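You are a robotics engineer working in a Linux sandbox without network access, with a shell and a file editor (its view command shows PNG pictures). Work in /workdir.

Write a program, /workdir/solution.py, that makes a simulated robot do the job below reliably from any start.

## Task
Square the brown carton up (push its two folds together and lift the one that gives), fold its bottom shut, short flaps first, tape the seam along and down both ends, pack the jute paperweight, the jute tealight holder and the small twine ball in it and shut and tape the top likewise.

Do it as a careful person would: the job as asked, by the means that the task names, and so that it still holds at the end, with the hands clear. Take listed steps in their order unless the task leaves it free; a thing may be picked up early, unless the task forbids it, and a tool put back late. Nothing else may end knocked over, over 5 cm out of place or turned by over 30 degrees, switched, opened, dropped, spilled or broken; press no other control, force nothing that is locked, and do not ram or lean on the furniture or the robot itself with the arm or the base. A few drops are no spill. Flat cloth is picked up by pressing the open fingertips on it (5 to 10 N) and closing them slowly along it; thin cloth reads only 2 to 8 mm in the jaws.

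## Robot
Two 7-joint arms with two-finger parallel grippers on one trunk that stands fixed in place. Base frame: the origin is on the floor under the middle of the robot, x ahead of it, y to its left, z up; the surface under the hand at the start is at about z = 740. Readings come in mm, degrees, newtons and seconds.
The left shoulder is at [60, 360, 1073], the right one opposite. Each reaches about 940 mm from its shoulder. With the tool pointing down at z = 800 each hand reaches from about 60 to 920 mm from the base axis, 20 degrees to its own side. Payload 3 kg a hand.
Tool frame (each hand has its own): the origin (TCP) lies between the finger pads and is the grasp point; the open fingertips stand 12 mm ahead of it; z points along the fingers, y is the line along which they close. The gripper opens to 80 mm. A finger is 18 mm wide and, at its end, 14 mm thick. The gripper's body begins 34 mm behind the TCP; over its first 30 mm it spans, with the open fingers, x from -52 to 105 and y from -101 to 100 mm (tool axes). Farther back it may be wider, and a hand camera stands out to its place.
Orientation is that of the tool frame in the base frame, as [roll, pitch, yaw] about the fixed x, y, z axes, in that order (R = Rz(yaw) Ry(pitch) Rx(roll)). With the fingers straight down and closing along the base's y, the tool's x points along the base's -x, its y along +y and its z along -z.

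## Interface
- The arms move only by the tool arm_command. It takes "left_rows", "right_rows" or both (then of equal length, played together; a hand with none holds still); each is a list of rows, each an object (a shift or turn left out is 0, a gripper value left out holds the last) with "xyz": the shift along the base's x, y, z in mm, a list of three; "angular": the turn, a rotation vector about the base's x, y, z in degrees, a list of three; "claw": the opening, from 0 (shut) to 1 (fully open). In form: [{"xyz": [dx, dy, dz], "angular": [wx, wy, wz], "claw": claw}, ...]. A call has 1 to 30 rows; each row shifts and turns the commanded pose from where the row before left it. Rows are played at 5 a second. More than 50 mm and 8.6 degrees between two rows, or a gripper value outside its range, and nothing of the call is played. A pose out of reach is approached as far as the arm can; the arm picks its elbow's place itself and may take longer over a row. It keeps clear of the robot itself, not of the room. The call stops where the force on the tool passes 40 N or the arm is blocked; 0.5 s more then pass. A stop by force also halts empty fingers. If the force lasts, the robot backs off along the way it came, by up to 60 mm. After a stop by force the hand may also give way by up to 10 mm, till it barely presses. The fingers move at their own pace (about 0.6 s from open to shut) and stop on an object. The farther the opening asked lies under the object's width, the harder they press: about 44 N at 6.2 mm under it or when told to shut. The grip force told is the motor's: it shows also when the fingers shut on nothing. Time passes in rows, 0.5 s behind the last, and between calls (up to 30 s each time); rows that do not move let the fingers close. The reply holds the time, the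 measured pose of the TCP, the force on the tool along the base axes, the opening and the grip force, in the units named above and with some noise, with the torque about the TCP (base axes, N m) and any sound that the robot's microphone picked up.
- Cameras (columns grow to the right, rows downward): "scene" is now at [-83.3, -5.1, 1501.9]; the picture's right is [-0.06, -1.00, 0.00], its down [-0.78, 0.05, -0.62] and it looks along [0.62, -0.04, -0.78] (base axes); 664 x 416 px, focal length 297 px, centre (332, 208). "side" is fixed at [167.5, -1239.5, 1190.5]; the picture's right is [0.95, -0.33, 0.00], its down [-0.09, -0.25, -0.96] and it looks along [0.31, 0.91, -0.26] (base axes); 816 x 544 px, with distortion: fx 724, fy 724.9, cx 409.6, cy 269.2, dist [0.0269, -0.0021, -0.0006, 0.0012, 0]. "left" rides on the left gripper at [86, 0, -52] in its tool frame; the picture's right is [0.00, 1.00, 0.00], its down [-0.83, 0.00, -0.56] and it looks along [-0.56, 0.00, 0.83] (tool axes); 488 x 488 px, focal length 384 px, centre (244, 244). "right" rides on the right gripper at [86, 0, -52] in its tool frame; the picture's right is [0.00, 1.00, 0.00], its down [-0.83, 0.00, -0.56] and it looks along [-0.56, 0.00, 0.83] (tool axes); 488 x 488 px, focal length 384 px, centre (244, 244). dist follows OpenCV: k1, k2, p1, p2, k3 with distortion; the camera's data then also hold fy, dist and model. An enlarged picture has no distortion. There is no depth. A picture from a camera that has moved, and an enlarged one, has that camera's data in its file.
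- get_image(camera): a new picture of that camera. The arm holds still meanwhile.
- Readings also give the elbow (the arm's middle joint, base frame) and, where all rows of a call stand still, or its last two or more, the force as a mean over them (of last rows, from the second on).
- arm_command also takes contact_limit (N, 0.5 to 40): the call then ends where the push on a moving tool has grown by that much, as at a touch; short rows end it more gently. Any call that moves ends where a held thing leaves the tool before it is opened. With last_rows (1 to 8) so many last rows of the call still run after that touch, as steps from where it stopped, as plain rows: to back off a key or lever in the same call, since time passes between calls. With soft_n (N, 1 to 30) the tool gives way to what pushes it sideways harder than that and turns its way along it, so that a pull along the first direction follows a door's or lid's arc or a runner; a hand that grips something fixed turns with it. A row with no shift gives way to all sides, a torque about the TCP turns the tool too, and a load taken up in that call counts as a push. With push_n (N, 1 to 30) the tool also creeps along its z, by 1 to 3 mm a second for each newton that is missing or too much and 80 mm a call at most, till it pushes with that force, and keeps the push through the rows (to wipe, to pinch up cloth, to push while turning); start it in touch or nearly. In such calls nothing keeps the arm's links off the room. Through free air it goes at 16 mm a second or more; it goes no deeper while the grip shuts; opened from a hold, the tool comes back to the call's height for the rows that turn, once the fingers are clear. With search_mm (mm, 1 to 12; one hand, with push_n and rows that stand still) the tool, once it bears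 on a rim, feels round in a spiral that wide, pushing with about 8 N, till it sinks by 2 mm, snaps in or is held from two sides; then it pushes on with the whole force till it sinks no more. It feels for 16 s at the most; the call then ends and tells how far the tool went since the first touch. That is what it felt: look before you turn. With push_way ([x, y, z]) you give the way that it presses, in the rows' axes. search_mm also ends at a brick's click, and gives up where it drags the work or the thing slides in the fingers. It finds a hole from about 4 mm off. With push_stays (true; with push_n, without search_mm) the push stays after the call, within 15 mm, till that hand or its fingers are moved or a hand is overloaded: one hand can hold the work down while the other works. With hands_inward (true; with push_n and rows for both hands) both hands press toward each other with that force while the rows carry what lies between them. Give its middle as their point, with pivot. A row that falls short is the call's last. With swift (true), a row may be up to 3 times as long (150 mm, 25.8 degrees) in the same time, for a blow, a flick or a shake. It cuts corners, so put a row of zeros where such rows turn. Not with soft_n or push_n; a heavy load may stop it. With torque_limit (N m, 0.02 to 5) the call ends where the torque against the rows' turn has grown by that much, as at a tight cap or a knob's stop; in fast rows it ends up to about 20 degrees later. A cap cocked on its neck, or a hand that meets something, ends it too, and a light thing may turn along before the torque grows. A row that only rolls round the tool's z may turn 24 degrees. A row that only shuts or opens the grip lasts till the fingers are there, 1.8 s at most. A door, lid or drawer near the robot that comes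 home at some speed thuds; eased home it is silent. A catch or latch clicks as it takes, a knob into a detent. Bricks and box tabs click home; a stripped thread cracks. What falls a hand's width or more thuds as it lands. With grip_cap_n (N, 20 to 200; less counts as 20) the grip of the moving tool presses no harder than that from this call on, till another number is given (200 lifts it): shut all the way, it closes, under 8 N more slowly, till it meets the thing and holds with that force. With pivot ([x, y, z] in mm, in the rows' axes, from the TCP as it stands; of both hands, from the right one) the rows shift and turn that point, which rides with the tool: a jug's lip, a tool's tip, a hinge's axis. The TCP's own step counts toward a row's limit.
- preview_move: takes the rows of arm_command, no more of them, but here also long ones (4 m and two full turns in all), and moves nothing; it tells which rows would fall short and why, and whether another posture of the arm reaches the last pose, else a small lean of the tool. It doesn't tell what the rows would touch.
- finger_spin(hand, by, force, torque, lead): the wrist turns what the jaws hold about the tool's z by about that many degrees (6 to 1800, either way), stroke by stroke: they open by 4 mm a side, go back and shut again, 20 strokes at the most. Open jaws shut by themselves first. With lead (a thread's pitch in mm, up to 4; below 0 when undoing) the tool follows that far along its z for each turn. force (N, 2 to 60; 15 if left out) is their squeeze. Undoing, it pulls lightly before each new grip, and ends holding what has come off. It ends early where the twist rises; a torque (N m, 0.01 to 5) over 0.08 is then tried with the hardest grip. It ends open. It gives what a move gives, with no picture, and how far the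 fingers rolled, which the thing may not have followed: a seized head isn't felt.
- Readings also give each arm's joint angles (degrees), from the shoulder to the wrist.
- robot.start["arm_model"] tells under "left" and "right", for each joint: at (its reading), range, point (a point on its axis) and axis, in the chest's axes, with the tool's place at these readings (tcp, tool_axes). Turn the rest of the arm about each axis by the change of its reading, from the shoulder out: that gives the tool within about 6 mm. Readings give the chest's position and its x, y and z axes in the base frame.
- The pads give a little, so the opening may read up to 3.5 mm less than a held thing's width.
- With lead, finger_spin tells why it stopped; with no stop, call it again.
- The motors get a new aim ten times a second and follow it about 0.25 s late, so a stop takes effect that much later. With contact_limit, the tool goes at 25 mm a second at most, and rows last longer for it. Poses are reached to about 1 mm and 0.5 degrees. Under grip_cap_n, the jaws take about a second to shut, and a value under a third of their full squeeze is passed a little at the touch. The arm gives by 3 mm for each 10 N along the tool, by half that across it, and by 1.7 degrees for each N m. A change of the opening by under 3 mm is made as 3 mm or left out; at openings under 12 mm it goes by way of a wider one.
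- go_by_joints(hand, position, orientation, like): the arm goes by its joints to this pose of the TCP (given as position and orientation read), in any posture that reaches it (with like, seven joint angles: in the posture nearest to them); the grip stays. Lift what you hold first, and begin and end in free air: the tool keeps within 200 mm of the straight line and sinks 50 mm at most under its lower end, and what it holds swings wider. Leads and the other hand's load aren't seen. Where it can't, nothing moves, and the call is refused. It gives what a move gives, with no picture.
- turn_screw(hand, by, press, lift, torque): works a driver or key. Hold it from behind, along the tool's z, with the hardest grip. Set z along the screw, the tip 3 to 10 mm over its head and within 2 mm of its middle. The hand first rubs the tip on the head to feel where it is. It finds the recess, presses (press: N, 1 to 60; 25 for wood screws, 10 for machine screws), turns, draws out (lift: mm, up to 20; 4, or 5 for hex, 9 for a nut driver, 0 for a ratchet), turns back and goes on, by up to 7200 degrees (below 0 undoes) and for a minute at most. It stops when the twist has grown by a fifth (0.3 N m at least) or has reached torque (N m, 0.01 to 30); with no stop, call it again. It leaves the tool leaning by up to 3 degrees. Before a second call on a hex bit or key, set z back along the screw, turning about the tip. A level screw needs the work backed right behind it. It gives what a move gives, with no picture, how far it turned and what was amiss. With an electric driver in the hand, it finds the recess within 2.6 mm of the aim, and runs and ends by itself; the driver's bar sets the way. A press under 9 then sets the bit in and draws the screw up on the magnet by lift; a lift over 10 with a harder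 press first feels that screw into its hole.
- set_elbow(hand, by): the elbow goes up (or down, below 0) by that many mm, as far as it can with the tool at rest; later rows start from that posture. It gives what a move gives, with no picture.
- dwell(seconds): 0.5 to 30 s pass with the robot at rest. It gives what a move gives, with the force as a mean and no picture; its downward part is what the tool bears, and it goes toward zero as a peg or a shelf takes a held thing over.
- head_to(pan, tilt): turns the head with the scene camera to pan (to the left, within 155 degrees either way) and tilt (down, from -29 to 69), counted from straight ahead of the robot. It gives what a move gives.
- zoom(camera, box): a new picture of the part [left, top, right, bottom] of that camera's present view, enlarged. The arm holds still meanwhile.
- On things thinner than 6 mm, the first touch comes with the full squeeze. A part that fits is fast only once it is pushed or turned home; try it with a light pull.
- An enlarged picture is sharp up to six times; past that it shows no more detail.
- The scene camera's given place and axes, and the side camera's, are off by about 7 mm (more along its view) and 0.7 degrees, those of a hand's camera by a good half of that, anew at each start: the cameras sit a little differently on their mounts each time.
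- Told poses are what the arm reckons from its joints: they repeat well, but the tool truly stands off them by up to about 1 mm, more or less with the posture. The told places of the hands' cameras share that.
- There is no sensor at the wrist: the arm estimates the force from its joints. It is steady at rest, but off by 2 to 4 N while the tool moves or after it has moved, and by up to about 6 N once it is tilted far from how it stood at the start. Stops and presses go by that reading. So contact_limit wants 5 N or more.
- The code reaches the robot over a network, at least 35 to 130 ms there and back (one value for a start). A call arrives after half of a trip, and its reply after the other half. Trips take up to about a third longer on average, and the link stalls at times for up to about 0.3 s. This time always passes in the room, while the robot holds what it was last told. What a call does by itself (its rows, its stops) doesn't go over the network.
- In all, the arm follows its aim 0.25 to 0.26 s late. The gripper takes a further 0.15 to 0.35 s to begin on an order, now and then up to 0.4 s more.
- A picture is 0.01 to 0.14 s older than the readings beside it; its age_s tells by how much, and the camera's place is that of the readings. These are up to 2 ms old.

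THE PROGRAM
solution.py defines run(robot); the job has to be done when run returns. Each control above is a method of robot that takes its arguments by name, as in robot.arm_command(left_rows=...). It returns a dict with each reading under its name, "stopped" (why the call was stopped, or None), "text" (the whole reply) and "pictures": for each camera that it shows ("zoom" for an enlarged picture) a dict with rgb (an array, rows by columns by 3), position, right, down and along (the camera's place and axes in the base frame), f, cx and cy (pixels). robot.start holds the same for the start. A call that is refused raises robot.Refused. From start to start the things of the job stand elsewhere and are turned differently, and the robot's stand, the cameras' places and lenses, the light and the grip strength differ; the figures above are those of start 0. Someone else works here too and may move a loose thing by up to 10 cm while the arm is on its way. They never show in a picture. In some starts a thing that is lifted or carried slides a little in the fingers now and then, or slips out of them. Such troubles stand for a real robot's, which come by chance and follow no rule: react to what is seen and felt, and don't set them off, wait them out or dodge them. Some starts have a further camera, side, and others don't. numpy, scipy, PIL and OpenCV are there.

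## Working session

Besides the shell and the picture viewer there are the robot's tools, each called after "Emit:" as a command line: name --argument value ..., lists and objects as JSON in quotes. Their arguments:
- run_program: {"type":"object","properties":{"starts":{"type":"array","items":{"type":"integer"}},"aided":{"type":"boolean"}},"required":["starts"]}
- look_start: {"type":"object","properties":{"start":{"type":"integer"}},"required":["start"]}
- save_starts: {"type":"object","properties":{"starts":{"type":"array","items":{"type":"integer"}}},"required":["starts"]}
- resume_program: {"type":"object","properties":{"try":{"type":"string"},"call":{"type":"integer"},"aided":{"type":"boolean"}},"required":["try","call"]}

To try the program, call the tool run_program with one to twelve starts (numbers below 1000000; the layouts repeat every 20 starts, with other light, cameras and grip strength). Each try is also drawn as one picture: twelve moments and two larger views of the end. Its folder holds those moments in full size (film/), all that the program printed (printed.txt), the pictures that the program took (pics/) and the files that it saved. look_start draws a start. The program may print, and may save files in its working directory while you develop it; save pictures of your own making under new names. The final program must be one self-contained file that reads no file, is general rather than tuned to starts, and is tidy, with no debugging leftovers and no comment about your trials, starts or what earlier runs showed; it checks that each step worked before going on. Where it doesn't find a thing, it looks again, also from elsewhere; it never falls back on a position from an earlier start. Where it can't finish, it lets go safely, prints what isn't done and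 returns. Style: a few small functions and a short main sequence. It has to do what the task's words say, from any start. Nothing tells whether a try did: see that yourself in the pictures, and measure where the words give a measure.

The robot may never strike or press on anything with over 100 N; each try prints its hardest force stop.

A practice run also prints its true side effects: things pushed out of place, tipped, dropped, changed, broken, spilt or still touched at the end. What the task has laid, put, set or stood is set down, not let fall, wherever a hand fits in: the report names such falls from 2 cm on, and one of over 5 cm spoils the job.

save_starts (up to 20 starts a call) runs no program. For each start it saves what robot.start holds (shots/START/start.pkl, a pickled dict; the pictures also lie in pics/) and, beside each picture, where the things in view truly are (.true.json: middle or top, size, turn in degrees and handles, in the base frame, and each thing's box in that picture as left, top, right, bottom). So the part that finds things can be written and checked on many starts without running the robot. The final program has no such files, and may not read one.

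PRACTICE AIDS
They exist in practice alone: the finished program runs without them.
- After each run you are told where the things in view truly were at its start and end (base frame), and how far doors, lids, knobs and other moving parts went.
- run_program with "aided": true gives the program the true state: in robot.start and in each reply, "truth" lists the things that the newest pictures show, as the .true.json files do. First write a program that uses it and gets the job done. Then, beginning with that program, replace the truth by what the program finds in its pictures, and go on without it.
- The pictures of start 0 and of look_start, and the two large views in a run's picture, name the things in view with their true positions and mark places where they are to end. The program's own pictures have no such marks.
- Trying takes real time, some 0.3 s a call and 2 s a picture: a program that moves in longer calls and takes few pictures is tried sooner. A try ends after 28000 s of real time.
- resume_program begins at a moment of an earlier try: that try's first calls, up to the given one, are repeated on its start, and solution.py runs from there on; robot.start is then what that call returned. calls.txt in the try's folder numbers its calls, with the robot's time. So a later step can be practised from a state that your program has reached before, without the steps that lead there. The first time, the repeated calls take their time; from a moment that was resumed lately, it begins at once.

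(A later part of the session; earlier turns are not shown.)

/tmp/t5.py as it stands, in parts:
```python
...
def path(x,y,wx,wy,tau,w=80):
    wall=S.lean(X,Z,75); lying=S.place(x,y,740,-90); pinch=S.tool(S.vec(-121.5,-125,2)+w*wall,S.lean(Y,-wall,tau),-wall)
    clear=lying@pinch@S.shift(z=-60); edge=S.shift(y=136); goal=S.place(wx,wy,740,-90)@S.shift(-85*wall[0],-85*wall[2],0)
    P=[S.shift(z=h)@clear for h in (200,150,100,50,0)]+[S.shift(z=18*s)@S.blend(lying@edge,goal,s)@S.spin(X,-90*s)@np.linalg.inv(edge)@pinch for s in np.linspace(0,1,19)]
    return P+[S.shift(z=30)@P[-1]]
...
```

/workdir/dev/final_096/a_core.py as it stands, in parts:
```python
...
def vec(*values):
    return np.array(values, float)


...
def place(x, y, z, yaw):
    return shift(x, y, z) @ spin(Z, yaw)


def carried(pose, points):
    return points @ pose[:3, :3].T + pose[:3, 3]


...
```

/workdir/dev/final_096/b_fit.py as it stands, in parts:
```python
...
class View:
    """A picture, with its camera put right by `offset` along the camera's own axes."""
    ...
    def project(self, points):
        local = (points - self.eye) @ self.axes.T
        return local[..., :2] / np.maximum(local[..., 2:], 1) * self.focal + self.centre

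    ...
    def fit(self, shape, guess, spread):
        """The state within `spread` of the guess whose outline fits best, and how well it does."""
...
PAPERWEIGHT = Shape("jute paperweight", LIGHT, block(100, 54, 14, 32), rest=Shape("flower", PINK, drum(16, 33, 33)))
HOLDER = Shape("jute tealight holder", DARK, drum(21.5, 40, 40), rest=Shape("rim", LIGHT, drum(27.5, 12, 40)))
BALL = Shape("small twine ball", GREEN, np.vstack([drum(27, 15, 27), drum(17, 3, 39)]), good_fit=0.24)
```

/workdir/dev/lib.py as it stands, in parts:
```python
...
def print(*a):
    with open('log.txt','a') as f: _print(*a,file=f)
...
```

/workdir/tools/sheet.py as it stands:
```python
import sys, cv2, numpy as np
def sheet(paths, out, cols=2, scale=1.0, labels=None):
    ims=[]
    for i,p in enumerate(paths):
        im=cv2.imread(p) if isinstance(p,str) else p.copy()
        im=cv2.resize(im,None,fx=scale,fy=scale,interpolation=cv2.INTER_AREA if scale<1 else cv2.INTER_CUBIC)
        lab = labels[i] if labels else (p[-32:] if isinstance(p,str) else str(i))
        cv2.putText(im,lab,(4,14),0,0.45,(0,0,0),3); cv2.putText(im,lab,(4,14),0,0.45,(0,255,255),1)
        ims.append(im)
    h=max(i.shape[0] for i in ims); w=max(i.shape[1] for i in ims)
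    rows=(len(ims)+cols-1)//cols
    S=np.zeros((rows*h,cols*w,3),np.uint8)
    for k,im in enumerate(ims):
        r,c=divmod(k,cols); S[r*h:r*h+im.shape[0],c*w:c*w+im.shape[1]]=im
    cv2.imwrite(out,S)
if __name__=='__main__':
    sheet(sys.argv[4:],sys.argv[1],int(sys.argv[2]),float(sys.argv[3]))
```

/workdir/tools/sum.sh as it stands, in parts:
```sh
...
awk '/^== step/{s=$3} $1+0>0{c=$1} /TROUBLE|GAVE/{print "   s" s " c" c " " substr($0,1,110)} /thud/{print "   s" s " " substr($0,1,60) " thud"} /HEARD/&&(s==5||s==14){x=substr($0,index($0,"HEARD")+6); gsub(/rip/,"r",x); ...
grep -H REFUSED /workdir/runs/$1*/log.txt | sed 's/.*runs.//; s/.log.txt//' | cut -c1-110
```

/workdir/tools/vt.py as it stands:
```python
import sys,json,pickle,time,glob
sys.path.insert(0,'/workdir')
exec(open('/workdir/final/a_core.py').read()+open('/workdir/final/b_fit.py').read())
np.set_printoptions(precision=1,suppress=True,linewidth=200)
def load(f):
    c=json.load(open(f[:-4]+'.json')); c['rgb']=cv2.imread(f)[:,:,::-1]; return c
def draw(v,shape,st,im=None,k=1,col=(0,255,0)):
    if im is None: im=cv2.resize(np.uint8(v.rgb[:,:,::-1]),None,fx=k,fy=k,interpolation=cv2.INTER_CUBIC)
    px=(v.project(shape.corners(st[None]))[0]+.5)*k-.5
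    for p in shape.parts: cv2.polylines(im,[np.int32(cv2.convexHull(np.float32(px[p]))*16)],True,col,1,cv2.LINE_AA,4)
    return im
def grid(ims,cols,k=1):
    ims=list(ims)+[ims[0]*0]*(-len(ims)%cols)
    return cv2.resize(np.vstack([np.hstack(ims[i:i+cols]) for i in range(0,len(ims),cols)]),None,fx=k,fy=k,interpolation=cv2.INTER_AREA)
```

```bash
cd /workdir; cat > /tmp/g206.py <<'E'
exec(open('/workdir/tools/vt.py').read())
ims=[]
for n in ('436','457','520'):
    v=View(load(f'/workdir/runs/097_start206/pics/{n}_left.png')); im=None
    for sh in (PAPERWEIGHT,HOLDER,BALL):
        st,sc=v.fit(sh,(418,121,749,-30,0),(110,110,5,90*(sh is PAPERWEIGHT),0))
        print(n,sh.name,st.round(1),round(float(sc),2))
        im=draw(v,sh,st,im)
    ims.append(im)
cv2.imwrite('/workdir/view/a.png',grid(ims,3))
E
python3 /tmp/g206.py
```

```text
436 jute paperweight [417.1 118.5 744.2  -7.9   0. ] 0.67
436 jute tealight holder [423.8  43.4 744.  -30.    0. ] 0.9
436 small twine ball [431.1 217.4 744.  -30.    0. ] 0.44
457 jute paperweight [417.7 118.1 744.   -7.6   0. ] 0.68
457 jute tealight holder [423.7  42.9 744.  -30.    0. ] 0.92
457 small twine ball [431.1 217.  744.  -30.    0. ] 0.44
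520 jute paperweight [417.5 118.2 744.1  -7.6   0. ] 0.69
520 jute tealight holder [424.2  42.4 744.  -30.    0. ] 0.92
520 small twine ball [431.4 217.2 744.  -30.    0. ] 0.44
```

View /workdir/view/a.png

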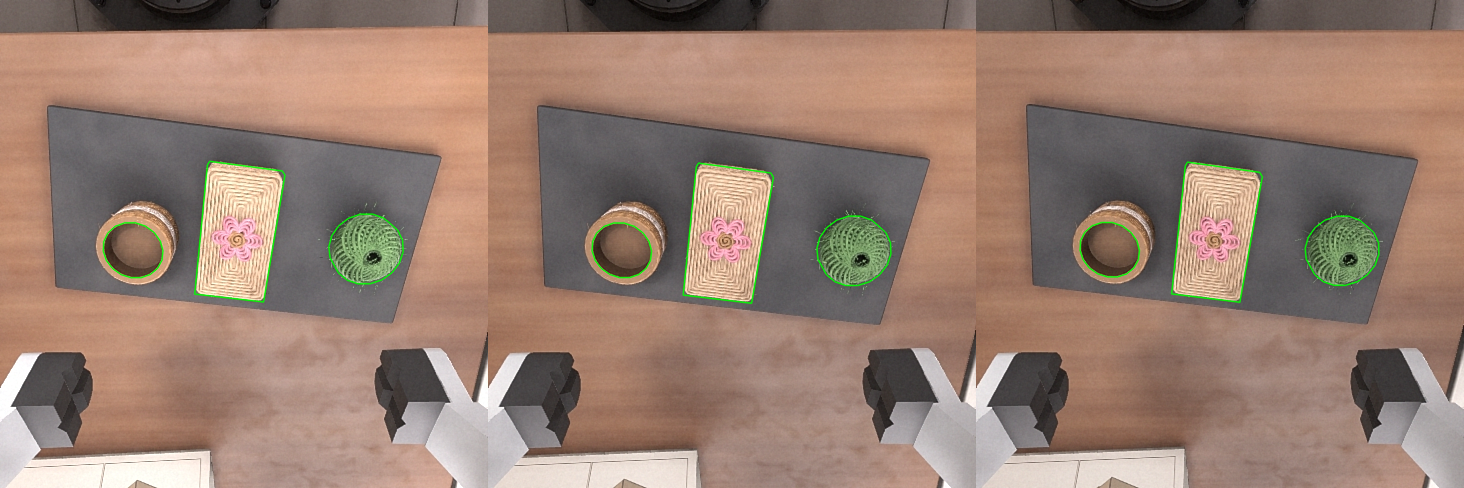

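```bash
cd /workdir; cat > /tmp/moved.py <<'E'
exec(open('/workdir/tools/vt.py').read())
import os
n=0
for d in sorted(glob.glob('/workdir/runs/0[6-9]*')):
    f=d+'/fits.txt'
    if not os.path.exists(f) or d.split('/')[-1][:3] in('090','091','092'): continue
    first={}
    for l in open(f):
        w=l.strip().split('|')
        if len(w)<8 or w[5]=='None': continue
        first.setdefault(eval(w[1]),vec(*eval(w[5])))
    if 'board' not in first or 'small twine ball' not in first: continue
    n+=1
    b=np.linalg.inv(place(*first['board'][:4]))
    loc={k:carried(b,first[k][:3])[:2] for k in('jute paperweight','jute tealight holder','small twine ball') if k in first}
    off=[k for k,p in loc.items() if min(np.linalg.norm(p-q) for q in([0,0],[0,100],[0,-100]))>8]
    if off: print(d[-14:],{k.split()[-1]:p.round() for k,p in loc.items()})
print(n)
E
python3 /tmp/moved.py; grep -h "draw_clear\|TROUBLE\|PLANT" runs/091_start105/log.txt | cut -c1-170 | head -30
```

```text
95
TROUBLE practice
PLANT jute paperweight 70 -4 True
474 draw_clear:1052 arm L[580 43 791] F[0 -2 -1] w20.2 | C[673 -164 792] y-90 t90
475 draw_clear:1053 dwe L[580 43 791] F[0 -2 -1] w20.2 R[351 -600 1080] F[0 -1 1] w79.9 | C[673 -164 792] y-90 t90
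476 draw_clear:1054 arm L[580 44 788] F[-1 0 0] w20.2 | C[673 -164 792] y-90 t90
477 draw_clear:1054 arm L[580 44 786] F[0 -1 -1] w20.2 | C[673 -164 792] y-90 t90
478 draw_clear:1054 arm L[580 44 786] F[0 0 4] w20.3 | C[673 -164 792] y-90 t90
479 draw_clear:1055 arm L[579 98 783] F[0 -2 -1] w20.2 | C[673 -164 792] y-90 t90
480 draw_clear:1056 arm L[579 98 974] F[1 0 -1] w20.2 | C[673 -164 792] y-90 t90
TROUBLE the jute paperweight lay too near the carton
TROUBLE the jute paperweight could not be made out
TROUBLE the jute paperweight could not be made out
TROUBLE the jute paperweight could not be made out
TROUBLE the jute paperweight could not be made out
```

```bash
cd /workdir; cat > /tmp/moved.py <<'E'
exec(open('/workdir/tools/vt.py').read())
import os
n=0
for d in sorted(glob.glob('/workdir/runs/0[6-9]*')):
    f=d+'/fits.txt'
    if not os.path.exists(f): continue
    first={}
    for l in open(f):
        w=l.strip().split('|')
        if len(w)<8 or w[5]=='None': continue
        first.setdefault(eval(w[1]),vec(*eval(w[5])))
    if 'board' not in first or 'small twine ball' not in first: continue
    n+=1
    b=np.linalg.inv(place(*first['board'][:4]))
    loc={k:carried(b,first[k][:3])[:2] for k in('jute paperweight','jute tealight holder','small twine ball') if k in first}
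    off=[k for k,p in loc.items() if min(np.linalg.norm(p-q) for q in([0,0],[0,100],[0,-100]))>3]
    if off or n<4: print(d[-14:],{k.split()[-1]:p.round() for k,p in loc.items()})
print(n)
E
python3 /tmp/moved.py; grep -il "moved" runs/*/printed.txt | head
```

```text
uns/063_start7 {'paperweight': array([0., 0.]), 'holder': array([   0., -100.]), 'ball': array([ -0., 100.])}
uns/064_start5 {'paperweight': array([-0.,  0.]), 'holder': array([  -1., -100.]), 'ball': array([ -1., 100.])}
uns/064_start6 {'paperweight': array([0., 0.]), 'holder': array([  -0., -100.]), 'ball': array([  0., 100.])}
s/090_start122 {'paperweight': array([0., 0.]), 'holder': array([  64., -165.]), 'ball': array([ -1., 100.])}
100
runs/018_start0/printed.txt
runs/050_start2/printed.txt
runs/052_start3/printed.txt
runs/052_start4/printed.txt
runs/052_start5/printed.txt
runs/052_start6/printed.txt
runs/054_start5/printed.txt
```

```bash
cd /workdir; sed -n '/draw_clear:1056/,$p' runs/091_start105/log.txt | grep -v "go \|dwe" | cut -c1-170 | head -24; ls runs/091_start105/pics/*.png | xargs -n1 basename | tail -22 | tr '\n' ' '
```

```text
480 draw_clear:1056 arm L[579 98 974] F[1 0 -1] w20.2 | C[673 -164 792] y-90 t90
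TROUBLE the jute paperweight lay too near the carton
482 let_go:1123 arm R[351 -600 1080] F[0 0 0] w79.9 | C[673 -164 792] y-90 t90
483 let_go:1124 arm R[350 -600 1110] F[0 -2 1] w79.9 | C[673 -164 792] y-90 t90
484 let_go:1126 arm R[350 -600 1110] F[0 -2 1] w79.9 | C[673 -164 792] y-90 t90
485 let_go:1126 go_ R[350 -599 1080] F[-1 0 2] w79.9 | C[673 -164 792] y-90 t90
486 let_go:1126 arm R[350 -601 1080] F[-1 -1 0] w79.9 | C[673 -164 792] y-90 t90
488 let_go:1123 arm L[579 98 974] F[1 0 -1] w36.2 | C[673 -164 792] y-90 t90
489 let_go:1124 arm L[578 104 1004] F[1 -1 -1] w36.2 | C[673 -164 792] y-90 t90
490 let_go:1126 arm L[579 104 1080] F[0 0 -1] w36.2 | C[673 -164 792] y-90 t90
491 let_go:1126 go_ L[350 600 1080] F[2 1 -1] w36.2 | C[673 -164 792] y-90 t90
492 let_go:1126 arm L[350 600 1080] F[2 1 0] w36.2 | C[673 -164 792] y-90 t90
   slant left 12 30
493 look:401 arm L[510 -166 1146] F[0 0 0] w79.9 | C[673 -164 792] y-90 t90
495 view:385 get | C[673 -164 792] y-90 t90
   fit open carton 0.60 [ 587. -166.  843.  -89.   90.] err [ 1.1 -0.8 -0.4  0.7  0.9]
496 look:401 arm L[554 27 964] F[1 -1 1] w79.9 | C[673 -164 792] y-90 t90
498 view:385 get | C[673 -164 792] y-90 t90
   fit jute paperweight 0.18 [567. 107. 735. -89.   0.] err [-13.5  36.9  -5.  -90.    0. ]
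499 find:422 arm L[555 27 1080] F[1 0 0] w79.9 | C[673 -164 792] y-90 t90
500 find:422 go_ L[350 600 1080] F[1 1 -2] w79.9 | C[673 -164 792] y-90 t90
501 find:422 arm L[350 600 1080] F[1 1 -2] w79.9 | C[673 -164 792] y-90 t90
502 search:408 hea | C[673 -164 792] y-90 t90
503 view:385 get | C[673 -164 792] y-90 t90
616_left.png 621_scene.png 624_left.png 629_scene.png 644_left.png 647_left.png 652_scene.png 655_left.png 660_scene.png 663_left.png 668_scene.png 671_left.png 676_scene.png 691_left.png 694_left.png 699_scene.png 702_left.png 707_scene.png 710_left.png 715_scene.png 718_left.png 723_scene.png 
```

```bash
cd /workdir; ls runs/091_start105/pics/*.png | xargs -n1 basename | sed -n '40,60p' | tr '\n' ' '; grep -n "fit jute paperweight" runs/091_start105/log.txt | head; ls runs | grep -E "^09[0-3]" | tr '\n' ' '; grep -c PLANT runs/09[0-3]*/log.txt | grep -v ":0"
```

```text
444_left.png 451_right.png 457_right.png 460_right.png 466_left.png 484_left.png 487_left.png 493_right.png 500_left.png 503_left.png 524_left.png 527_left.png 549_left.png 552_left.png 558_scene.png 561_left.png 566_scene.png 569_left.png 574_scene.png 577_left.png 582_scene.png 550:   fit jute paperweight 0.71 [702. 113. 753.  22.   0.] err [-0.9 -0.2  3.5  0.3  0. ]
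578:   fit jute paperweight 0.64 [580.  28. 744.   1.   0.] err [-1.5 -0.1 -1.5  0.   0. ]
608:   fit jute paperweight 0.18 [567. 107. 735. -89.   0.] err [-13.5  36.9  -5.  -90.    0. ]
614:   fit jute paperweight 0.46 [ 473. -166.  740.  -23.    0.] err [-107.6 -235.9    0.   -23.8    0. ]
618:   fit jute paperweight 0.18 [ 522. -239.  735.  -90.    0.] err [ -59.  -308.7   -5.    89.     0. ]
624:   fit jute paperweight 0.46 [ 473. -164.  740.   14.    0.] err [-107.7 -233.8    0.    12.8    0. ]
628:   fit jute paperweight 0.19 [ 522. -237.  735.   90.    0.] err [ -59.2 -306.9   -5.    89.     0. ]
634:   fit jute paperweight 0.48 [ 471. -167.  740.   -2.    0.] err [-109.5 -236.9    0.    -3.1    0. ]
638:   fit jute paperweight 0.21 [ 522. -239.  735.  -90.    0.] err [ -59.  -308.8   -5.    89.2    0. ]
644:   fit jute paperweight 0.44 [ 473. -171.  740.  -28.    0.] err [-107.7 -240.6    0.   -29.2    0. ]
090_start100 090_start105 090_start107 090_start113 090_start116 090_start122 091_start100 091_start105 091_start107 091_start113 091_start116 091_start122 092_start100 092_start103 092_start108 092_start113 092_start116 092_start122 093_start103 runs/090_start100/log.txt:3
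runs/090_start105/log.txt:3
runs/090_start107/log.txt:3
runs/090_start113/log.txt:3
runs/090_start116/log.txt:3
runs/090_start122/log.txt:3
runs/091_start105/log.txt:1
runs/091_start107/log.txt:2
```

```bash
cd /workdir; python3 tools/sheet.py view/a.png 3 1 runs/091_start105/pics/527_left.png runs/091_start105/pics/552_left.png runs/091_start105/pics/561_left.png; sed -n '575,592p' runs/091_start105/log.txt | cut -c1-150
```

```text
471 look:401 arm L[556 28 969] F[-1 -1 0] w79.9 | C[673 -164 792] y-90 t90
472 look:402 dwe L[556 28 969] F[-1 0 -1] w79.9 R[351 -600 1080] F[0 1 -1] w79.9 | C[673 -164 792] y-90 t90
473 view:385 get | C[673 -164 792] y-90 t90
   fit jute paperweight 0.64 [580.  28. 744.   1.   0.] err [-1.5 -0.1 -1.5  0.   0. ]
474 draw_clear:1052 arm L[580 43 791] F[0 -2 -1] w20.2 | C[673 -164 792] y-90 t90
475 draw_clear:1053 dwe L[580 43 791] F[0 -2 -1] w20.2 R[351 -600 1080] F[0 -1 1] w79.9 | C[673 -164 792] y-90 t90
476 draw_clear:1054 arm L[580 44 788] F[-1 0 0] w20.2 | C[673 -164 792] y-90 t90
477 draw_clear:1054 arm L[580 44 786] F[0 -1 -1] w20.2 | C[673 -164 792] y-90 t90
478 draw_clear:1054 arm L[580 44 786] F[0 0 4] w20.3 | C[673 -164 792] y-90 t90
   pressed 7.8 g 0.1 T [ 7 28  2]
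479 draw_clear:1055 arm L[579 98 783] F[0 -2 -1] w20.2 | C[673 -164 792] y-90 t90
480 draw_clear:1056 arm L[579 98 974] F[1 0 -1] w20.2 | C[673 -164 792] y-90 t90
TROUBLE the jute paperweight lay too near the carton
481 let_go:1119 dwe L[579 98 974] F[1 0 -1] w20.2 R[351 -600 1080] F[0 0 0] w79.9 | C[673 -164 792] y-90 t90
482 let_go:1123 arm R[351 -600 1080] F[0 0 0] w79.9 | C[673 -164 792] y-90 t90
483 let_go:1124 arm R[350 -600 1110] F[0 -2 1] w79.9 | C[673 -164 792] y-90 t90
484 let_go:1126 arm R[350 -600 1110] F[0 -2 1] w79.9 | C[673 -164 792] y-90 t90
485 let_go:1126 go_ R[350 -599 1080] F[-1 0 2] w79.9 | C[673 -164 792] y-90 t90
```

View /workdir/view/a.png

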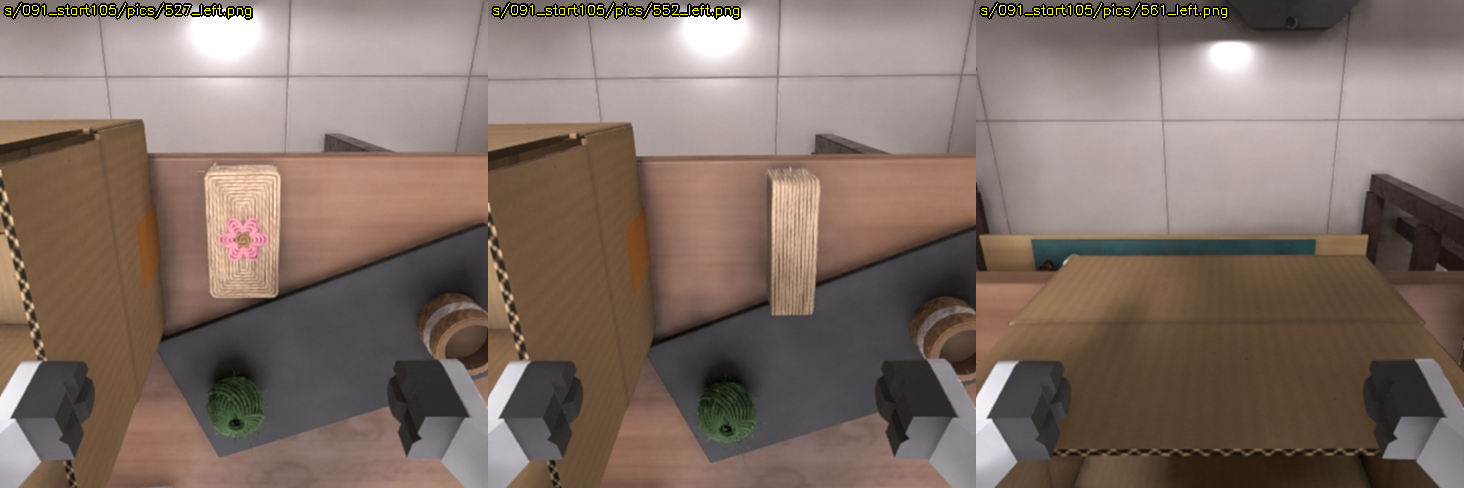

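```bash
cd /workdir; cat > /tmp/g206.py <<'E'
exec(open('/workdir/tools/vt.py').read())
for f in sorted(glob.glob('/workdir/runs/097_start206/pics/*.png'))[:52]:
    v=View(load(f)); p=v.project(vec(414,33,780))
    if not(10<p[0]<v.rgb.shape[1]-10 and 10<p[1]<v.rgb.shape[0]-10): print(f[-14:],'-'); continue
    st,sc=v.fit(HOLDER,(414,33,749,0,0),(45,45,0,0,0))
    print(f[-14:],st[:2].round(),round(float(sc),2))
E
python3 /tmp/g206.py | grep -v " -$"; ls runs/097_start206/film
```

```text
/000_scene.png [400.  11.] 0.67
s/000_side.png [408.  36.] 0.64
/010_scene.png [400.  12.] 0.7
/012_scene.png [401.  11.] 0.7
/014_scene.png [400.  12.] 0.7
s/018_left.png [407.  19.] 0.96
s/021_left.png [404.  20.] 0.95
s/025_left.png [402.  24.] 0.93
s/033_left.png [404.  20.] 0.94
/040_right.png [455.  -2.] 0.12
/237_right.png [428.  53.] 0.84
/240_right.png [428.  52.] 0.83
s/253_left.png [420.  37.] 0.8
s/256_left.png [419.  37.] 0.8
s/269_left.png [419.  39.] 0.92
s/299_left.png [420.  39.] 0.76
s/302_left.png [420.  39.] 0.74
s/374_left.png [419.  39.] 0.58
/384_right.png [391.  70.] 0.08
s/399_left.png [419.  39.] 0.5
/427_right.png [459.  21.] 0.04
s/436_left.png [422.  45.] 0.88
s/457_left.png [422.  45.] 0.9
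s/478_left.png [422.  44.] 0.89
s/499_left.png [422.  44.] 0.9
s/520_left.png [422.  44.] 0.89
00_0s.png
01_23s.png
02_59s.png
03_98s.png
04_144s.png
05_200s.png
06_278s.png
07_391s.png
08_548s.png
09_646s.png
10_757s.png
11_867s.png
```

View /workdir/runs/097_start206/film.png

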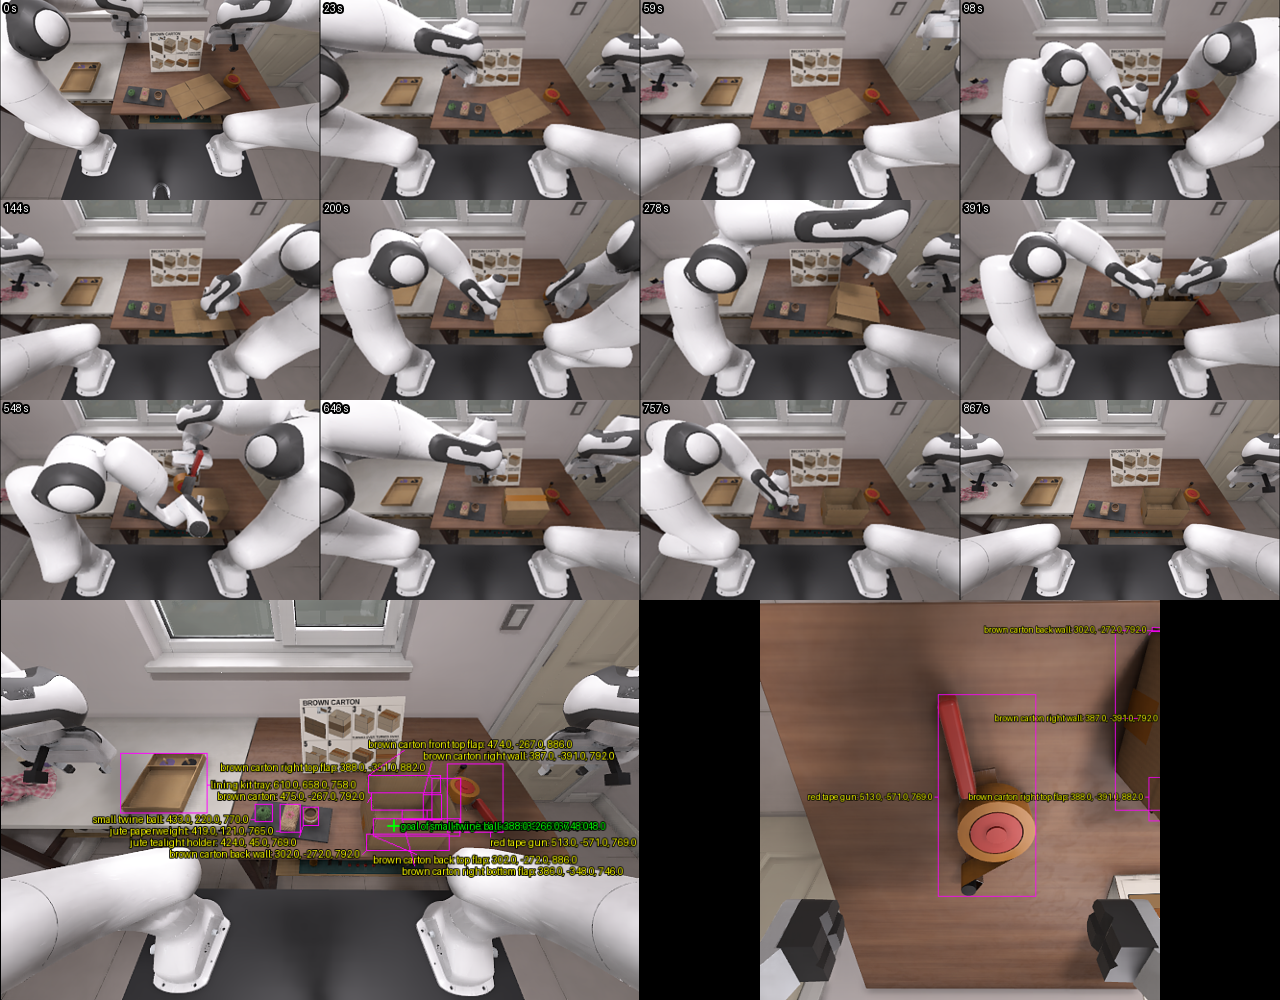

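```bash
cd /workdir; cat runs/097_start206/printed.txt; ls runs/097_start206/pics/*.png | xargs -n1 basename | sed -n '12,34p' | tr '\n' ' '; python3 - <<'E'
import cv2,numpy as np
ims=[]
for n in ('02_59s','03_98s','04_144s','05_200s','06_278s','07_391s'):
    im=cv2.imread(f'/workdir/runs/097_start206/film/{n}.png'); h,w=im.shape[:2]
    c=im[int(h*.33):int(h*.73),int(w*.33):int(w*.83)]
    ims.append(cv2.resize(c,(660,330),interpolation=cv2.INTER_CUBIC))
cv2.imwrite('/workdir/view/a.png',np.vstack([np.hstack(ims[:3]),np.hstack(ims[3:])]))
E
```

```text
Trouble: the hand met something beside the jute paperweight.
Trouble: the hand met something beside the jute paperweight.
Trouble: the hand met something beside the jute paperweight.
Trouble: the hand met something beside the jute paperweight.
Trouble: the hand met something beside the jute paperweight.
Not done: pack the paperweight, push it aside, pack the tealight holder, push it aside, pack the twine ball, fold the top shut, tape the top, put the gun back
040_right.png 044_right.png 047_right.png 055_right.png 059_right.png 063_right.png 066_right.png 094_right.png 121_right.png 147_right.png 191_left.png 194_left.png 208_left.png 237_right.png 240_right.png 253_left.png 256_left.png 269_left.png 299_left.png 302_left.png 308_right.png 312_right.png 374_left.png 
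```

View /workdir/view/a.png

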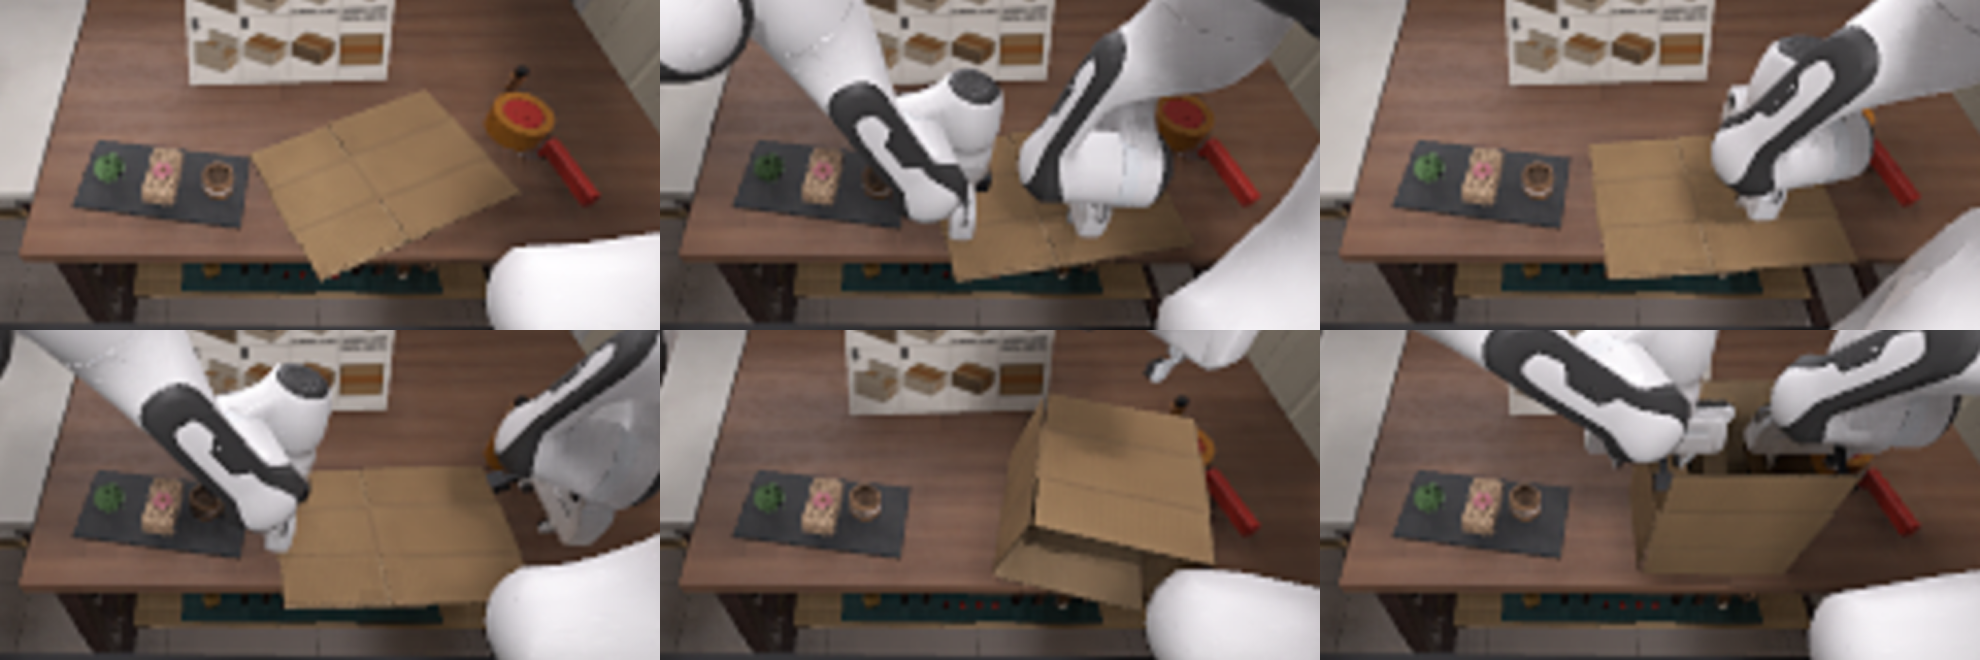

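```bash
cd /workdir; for r in 07 08 094 096; do grep -H "TROUBLE" runs/${r}*/log.txt; done | grep -i "jute\|ball" | sed 's/runs.//; s/.log.txt//' | cut -c1-110 | uniq -c; cat > /tmp/mv2.py <<'E'
exec(open('/workdir/tools/vt.py').read())
import os
for d in sorted(glob.glob('/workdir/runs/0[6-9]*')):
    f=d+'/fits.txt'
    if not os.path.exists(f) or 'PLANT' in open(d+'/log.txt').read(): continue
    last={};bd=None
    for l in open(f):
        w=l.strip().split('|')
        if len(w)<8 or w[5]=='None': continue
        n,t=eval(w[1]),vec(*eval(w[5]))
        if n=='board': bd=np.linalg.inv(place(*t[:4]))
        if n[:4] in('jute','smal') and n in last and np.linalg.norm(t[:2]-last[n][:2])>8 and bd is not None:
            print(d[-14:],n,w[0],carried(bd,last[n][:3])[:2].round(),'->',carried(bd,t[:3])[:2].round())
        last[n]=t
E
python3 /tmp/mv2.py
```

```text
      1 071_start24:TROUBLE the small twine ball was missed
      1 073_start27:TROUBLE the jute tealight holder was missed
      1 074_start31:TROUBLE the hand met something beside the small twine ball
      1 083_start82:TROUBLE the hand met something beside the jute tealight holder
      1 083_start83:TROUBLE the small twine ball was missed
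      1 083_start95:TROUBLE the jute tealight holder was missed
      2 088_start96:TROUBLE the hand met something beside the small twine ball
      5 089_start96:TROUBLE the small twine ball could not be made out
      1 094_start125:TROUBLE the small twine ball was missed
      1 094_start131:TROUBLE the hand met something beside the jute tealight holder
      1 096_start137:TROUBLE the jute tealight holder was missed
ns/066_start13 jute tealight holder 368 [  -0. -100.] -> [-18. -30.]
ns/066_start13 small twine ball 438 [  0. 101.] -> [14. 33.]
ns/066_start17 small twine ball 453 [ -0. 100.] -> [-7. 27.]
uns/066_start8 small twine ball 436 [  0. 100.] -> [-59.  49.]
ns/071_start24 small twine ball 418 [ -0. 100.] -> [  2. -12.]
ns/073_start27 jute tealight holder 386 [   0. -100.] -> [ 16. -24.]
ns/074_start31 small twine ball 411 [  0. 100.] -> [-12.  73.]
ns/074_start37 small twine ball 412 [ -0. 100.] -> [104. -86.]
ns/083_start82 jute tealight holder 379 [   1. -100.] -> [-16. -33.]
ns/083_start83 small twine ball 411 [ -1. 100.] -> [-21.  45.]
ns/083_start89 small twine ball 437 [  0. 100.] -> [190. -44.]
ns/083_start95 jute tealight holder 385 [   1. -100.] -> [-23. -25.]
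ns/088_start96 small twine ball 451 [  0. 100.] -> [-14. 320.]
s/094_start125 small twine ball 493 [ -1. 100.] -> [-13.   5.]
s/094_start129 small twine ball 422 [ -1. 100.] -> [263. -59.]
s/094_start131 jute tealight holder 394 [  -1. -100.] -> [ 12. -73.]
s/096_start137 jute tealight holder 394 [   0. -100.] -> [ 25. -40.]
```

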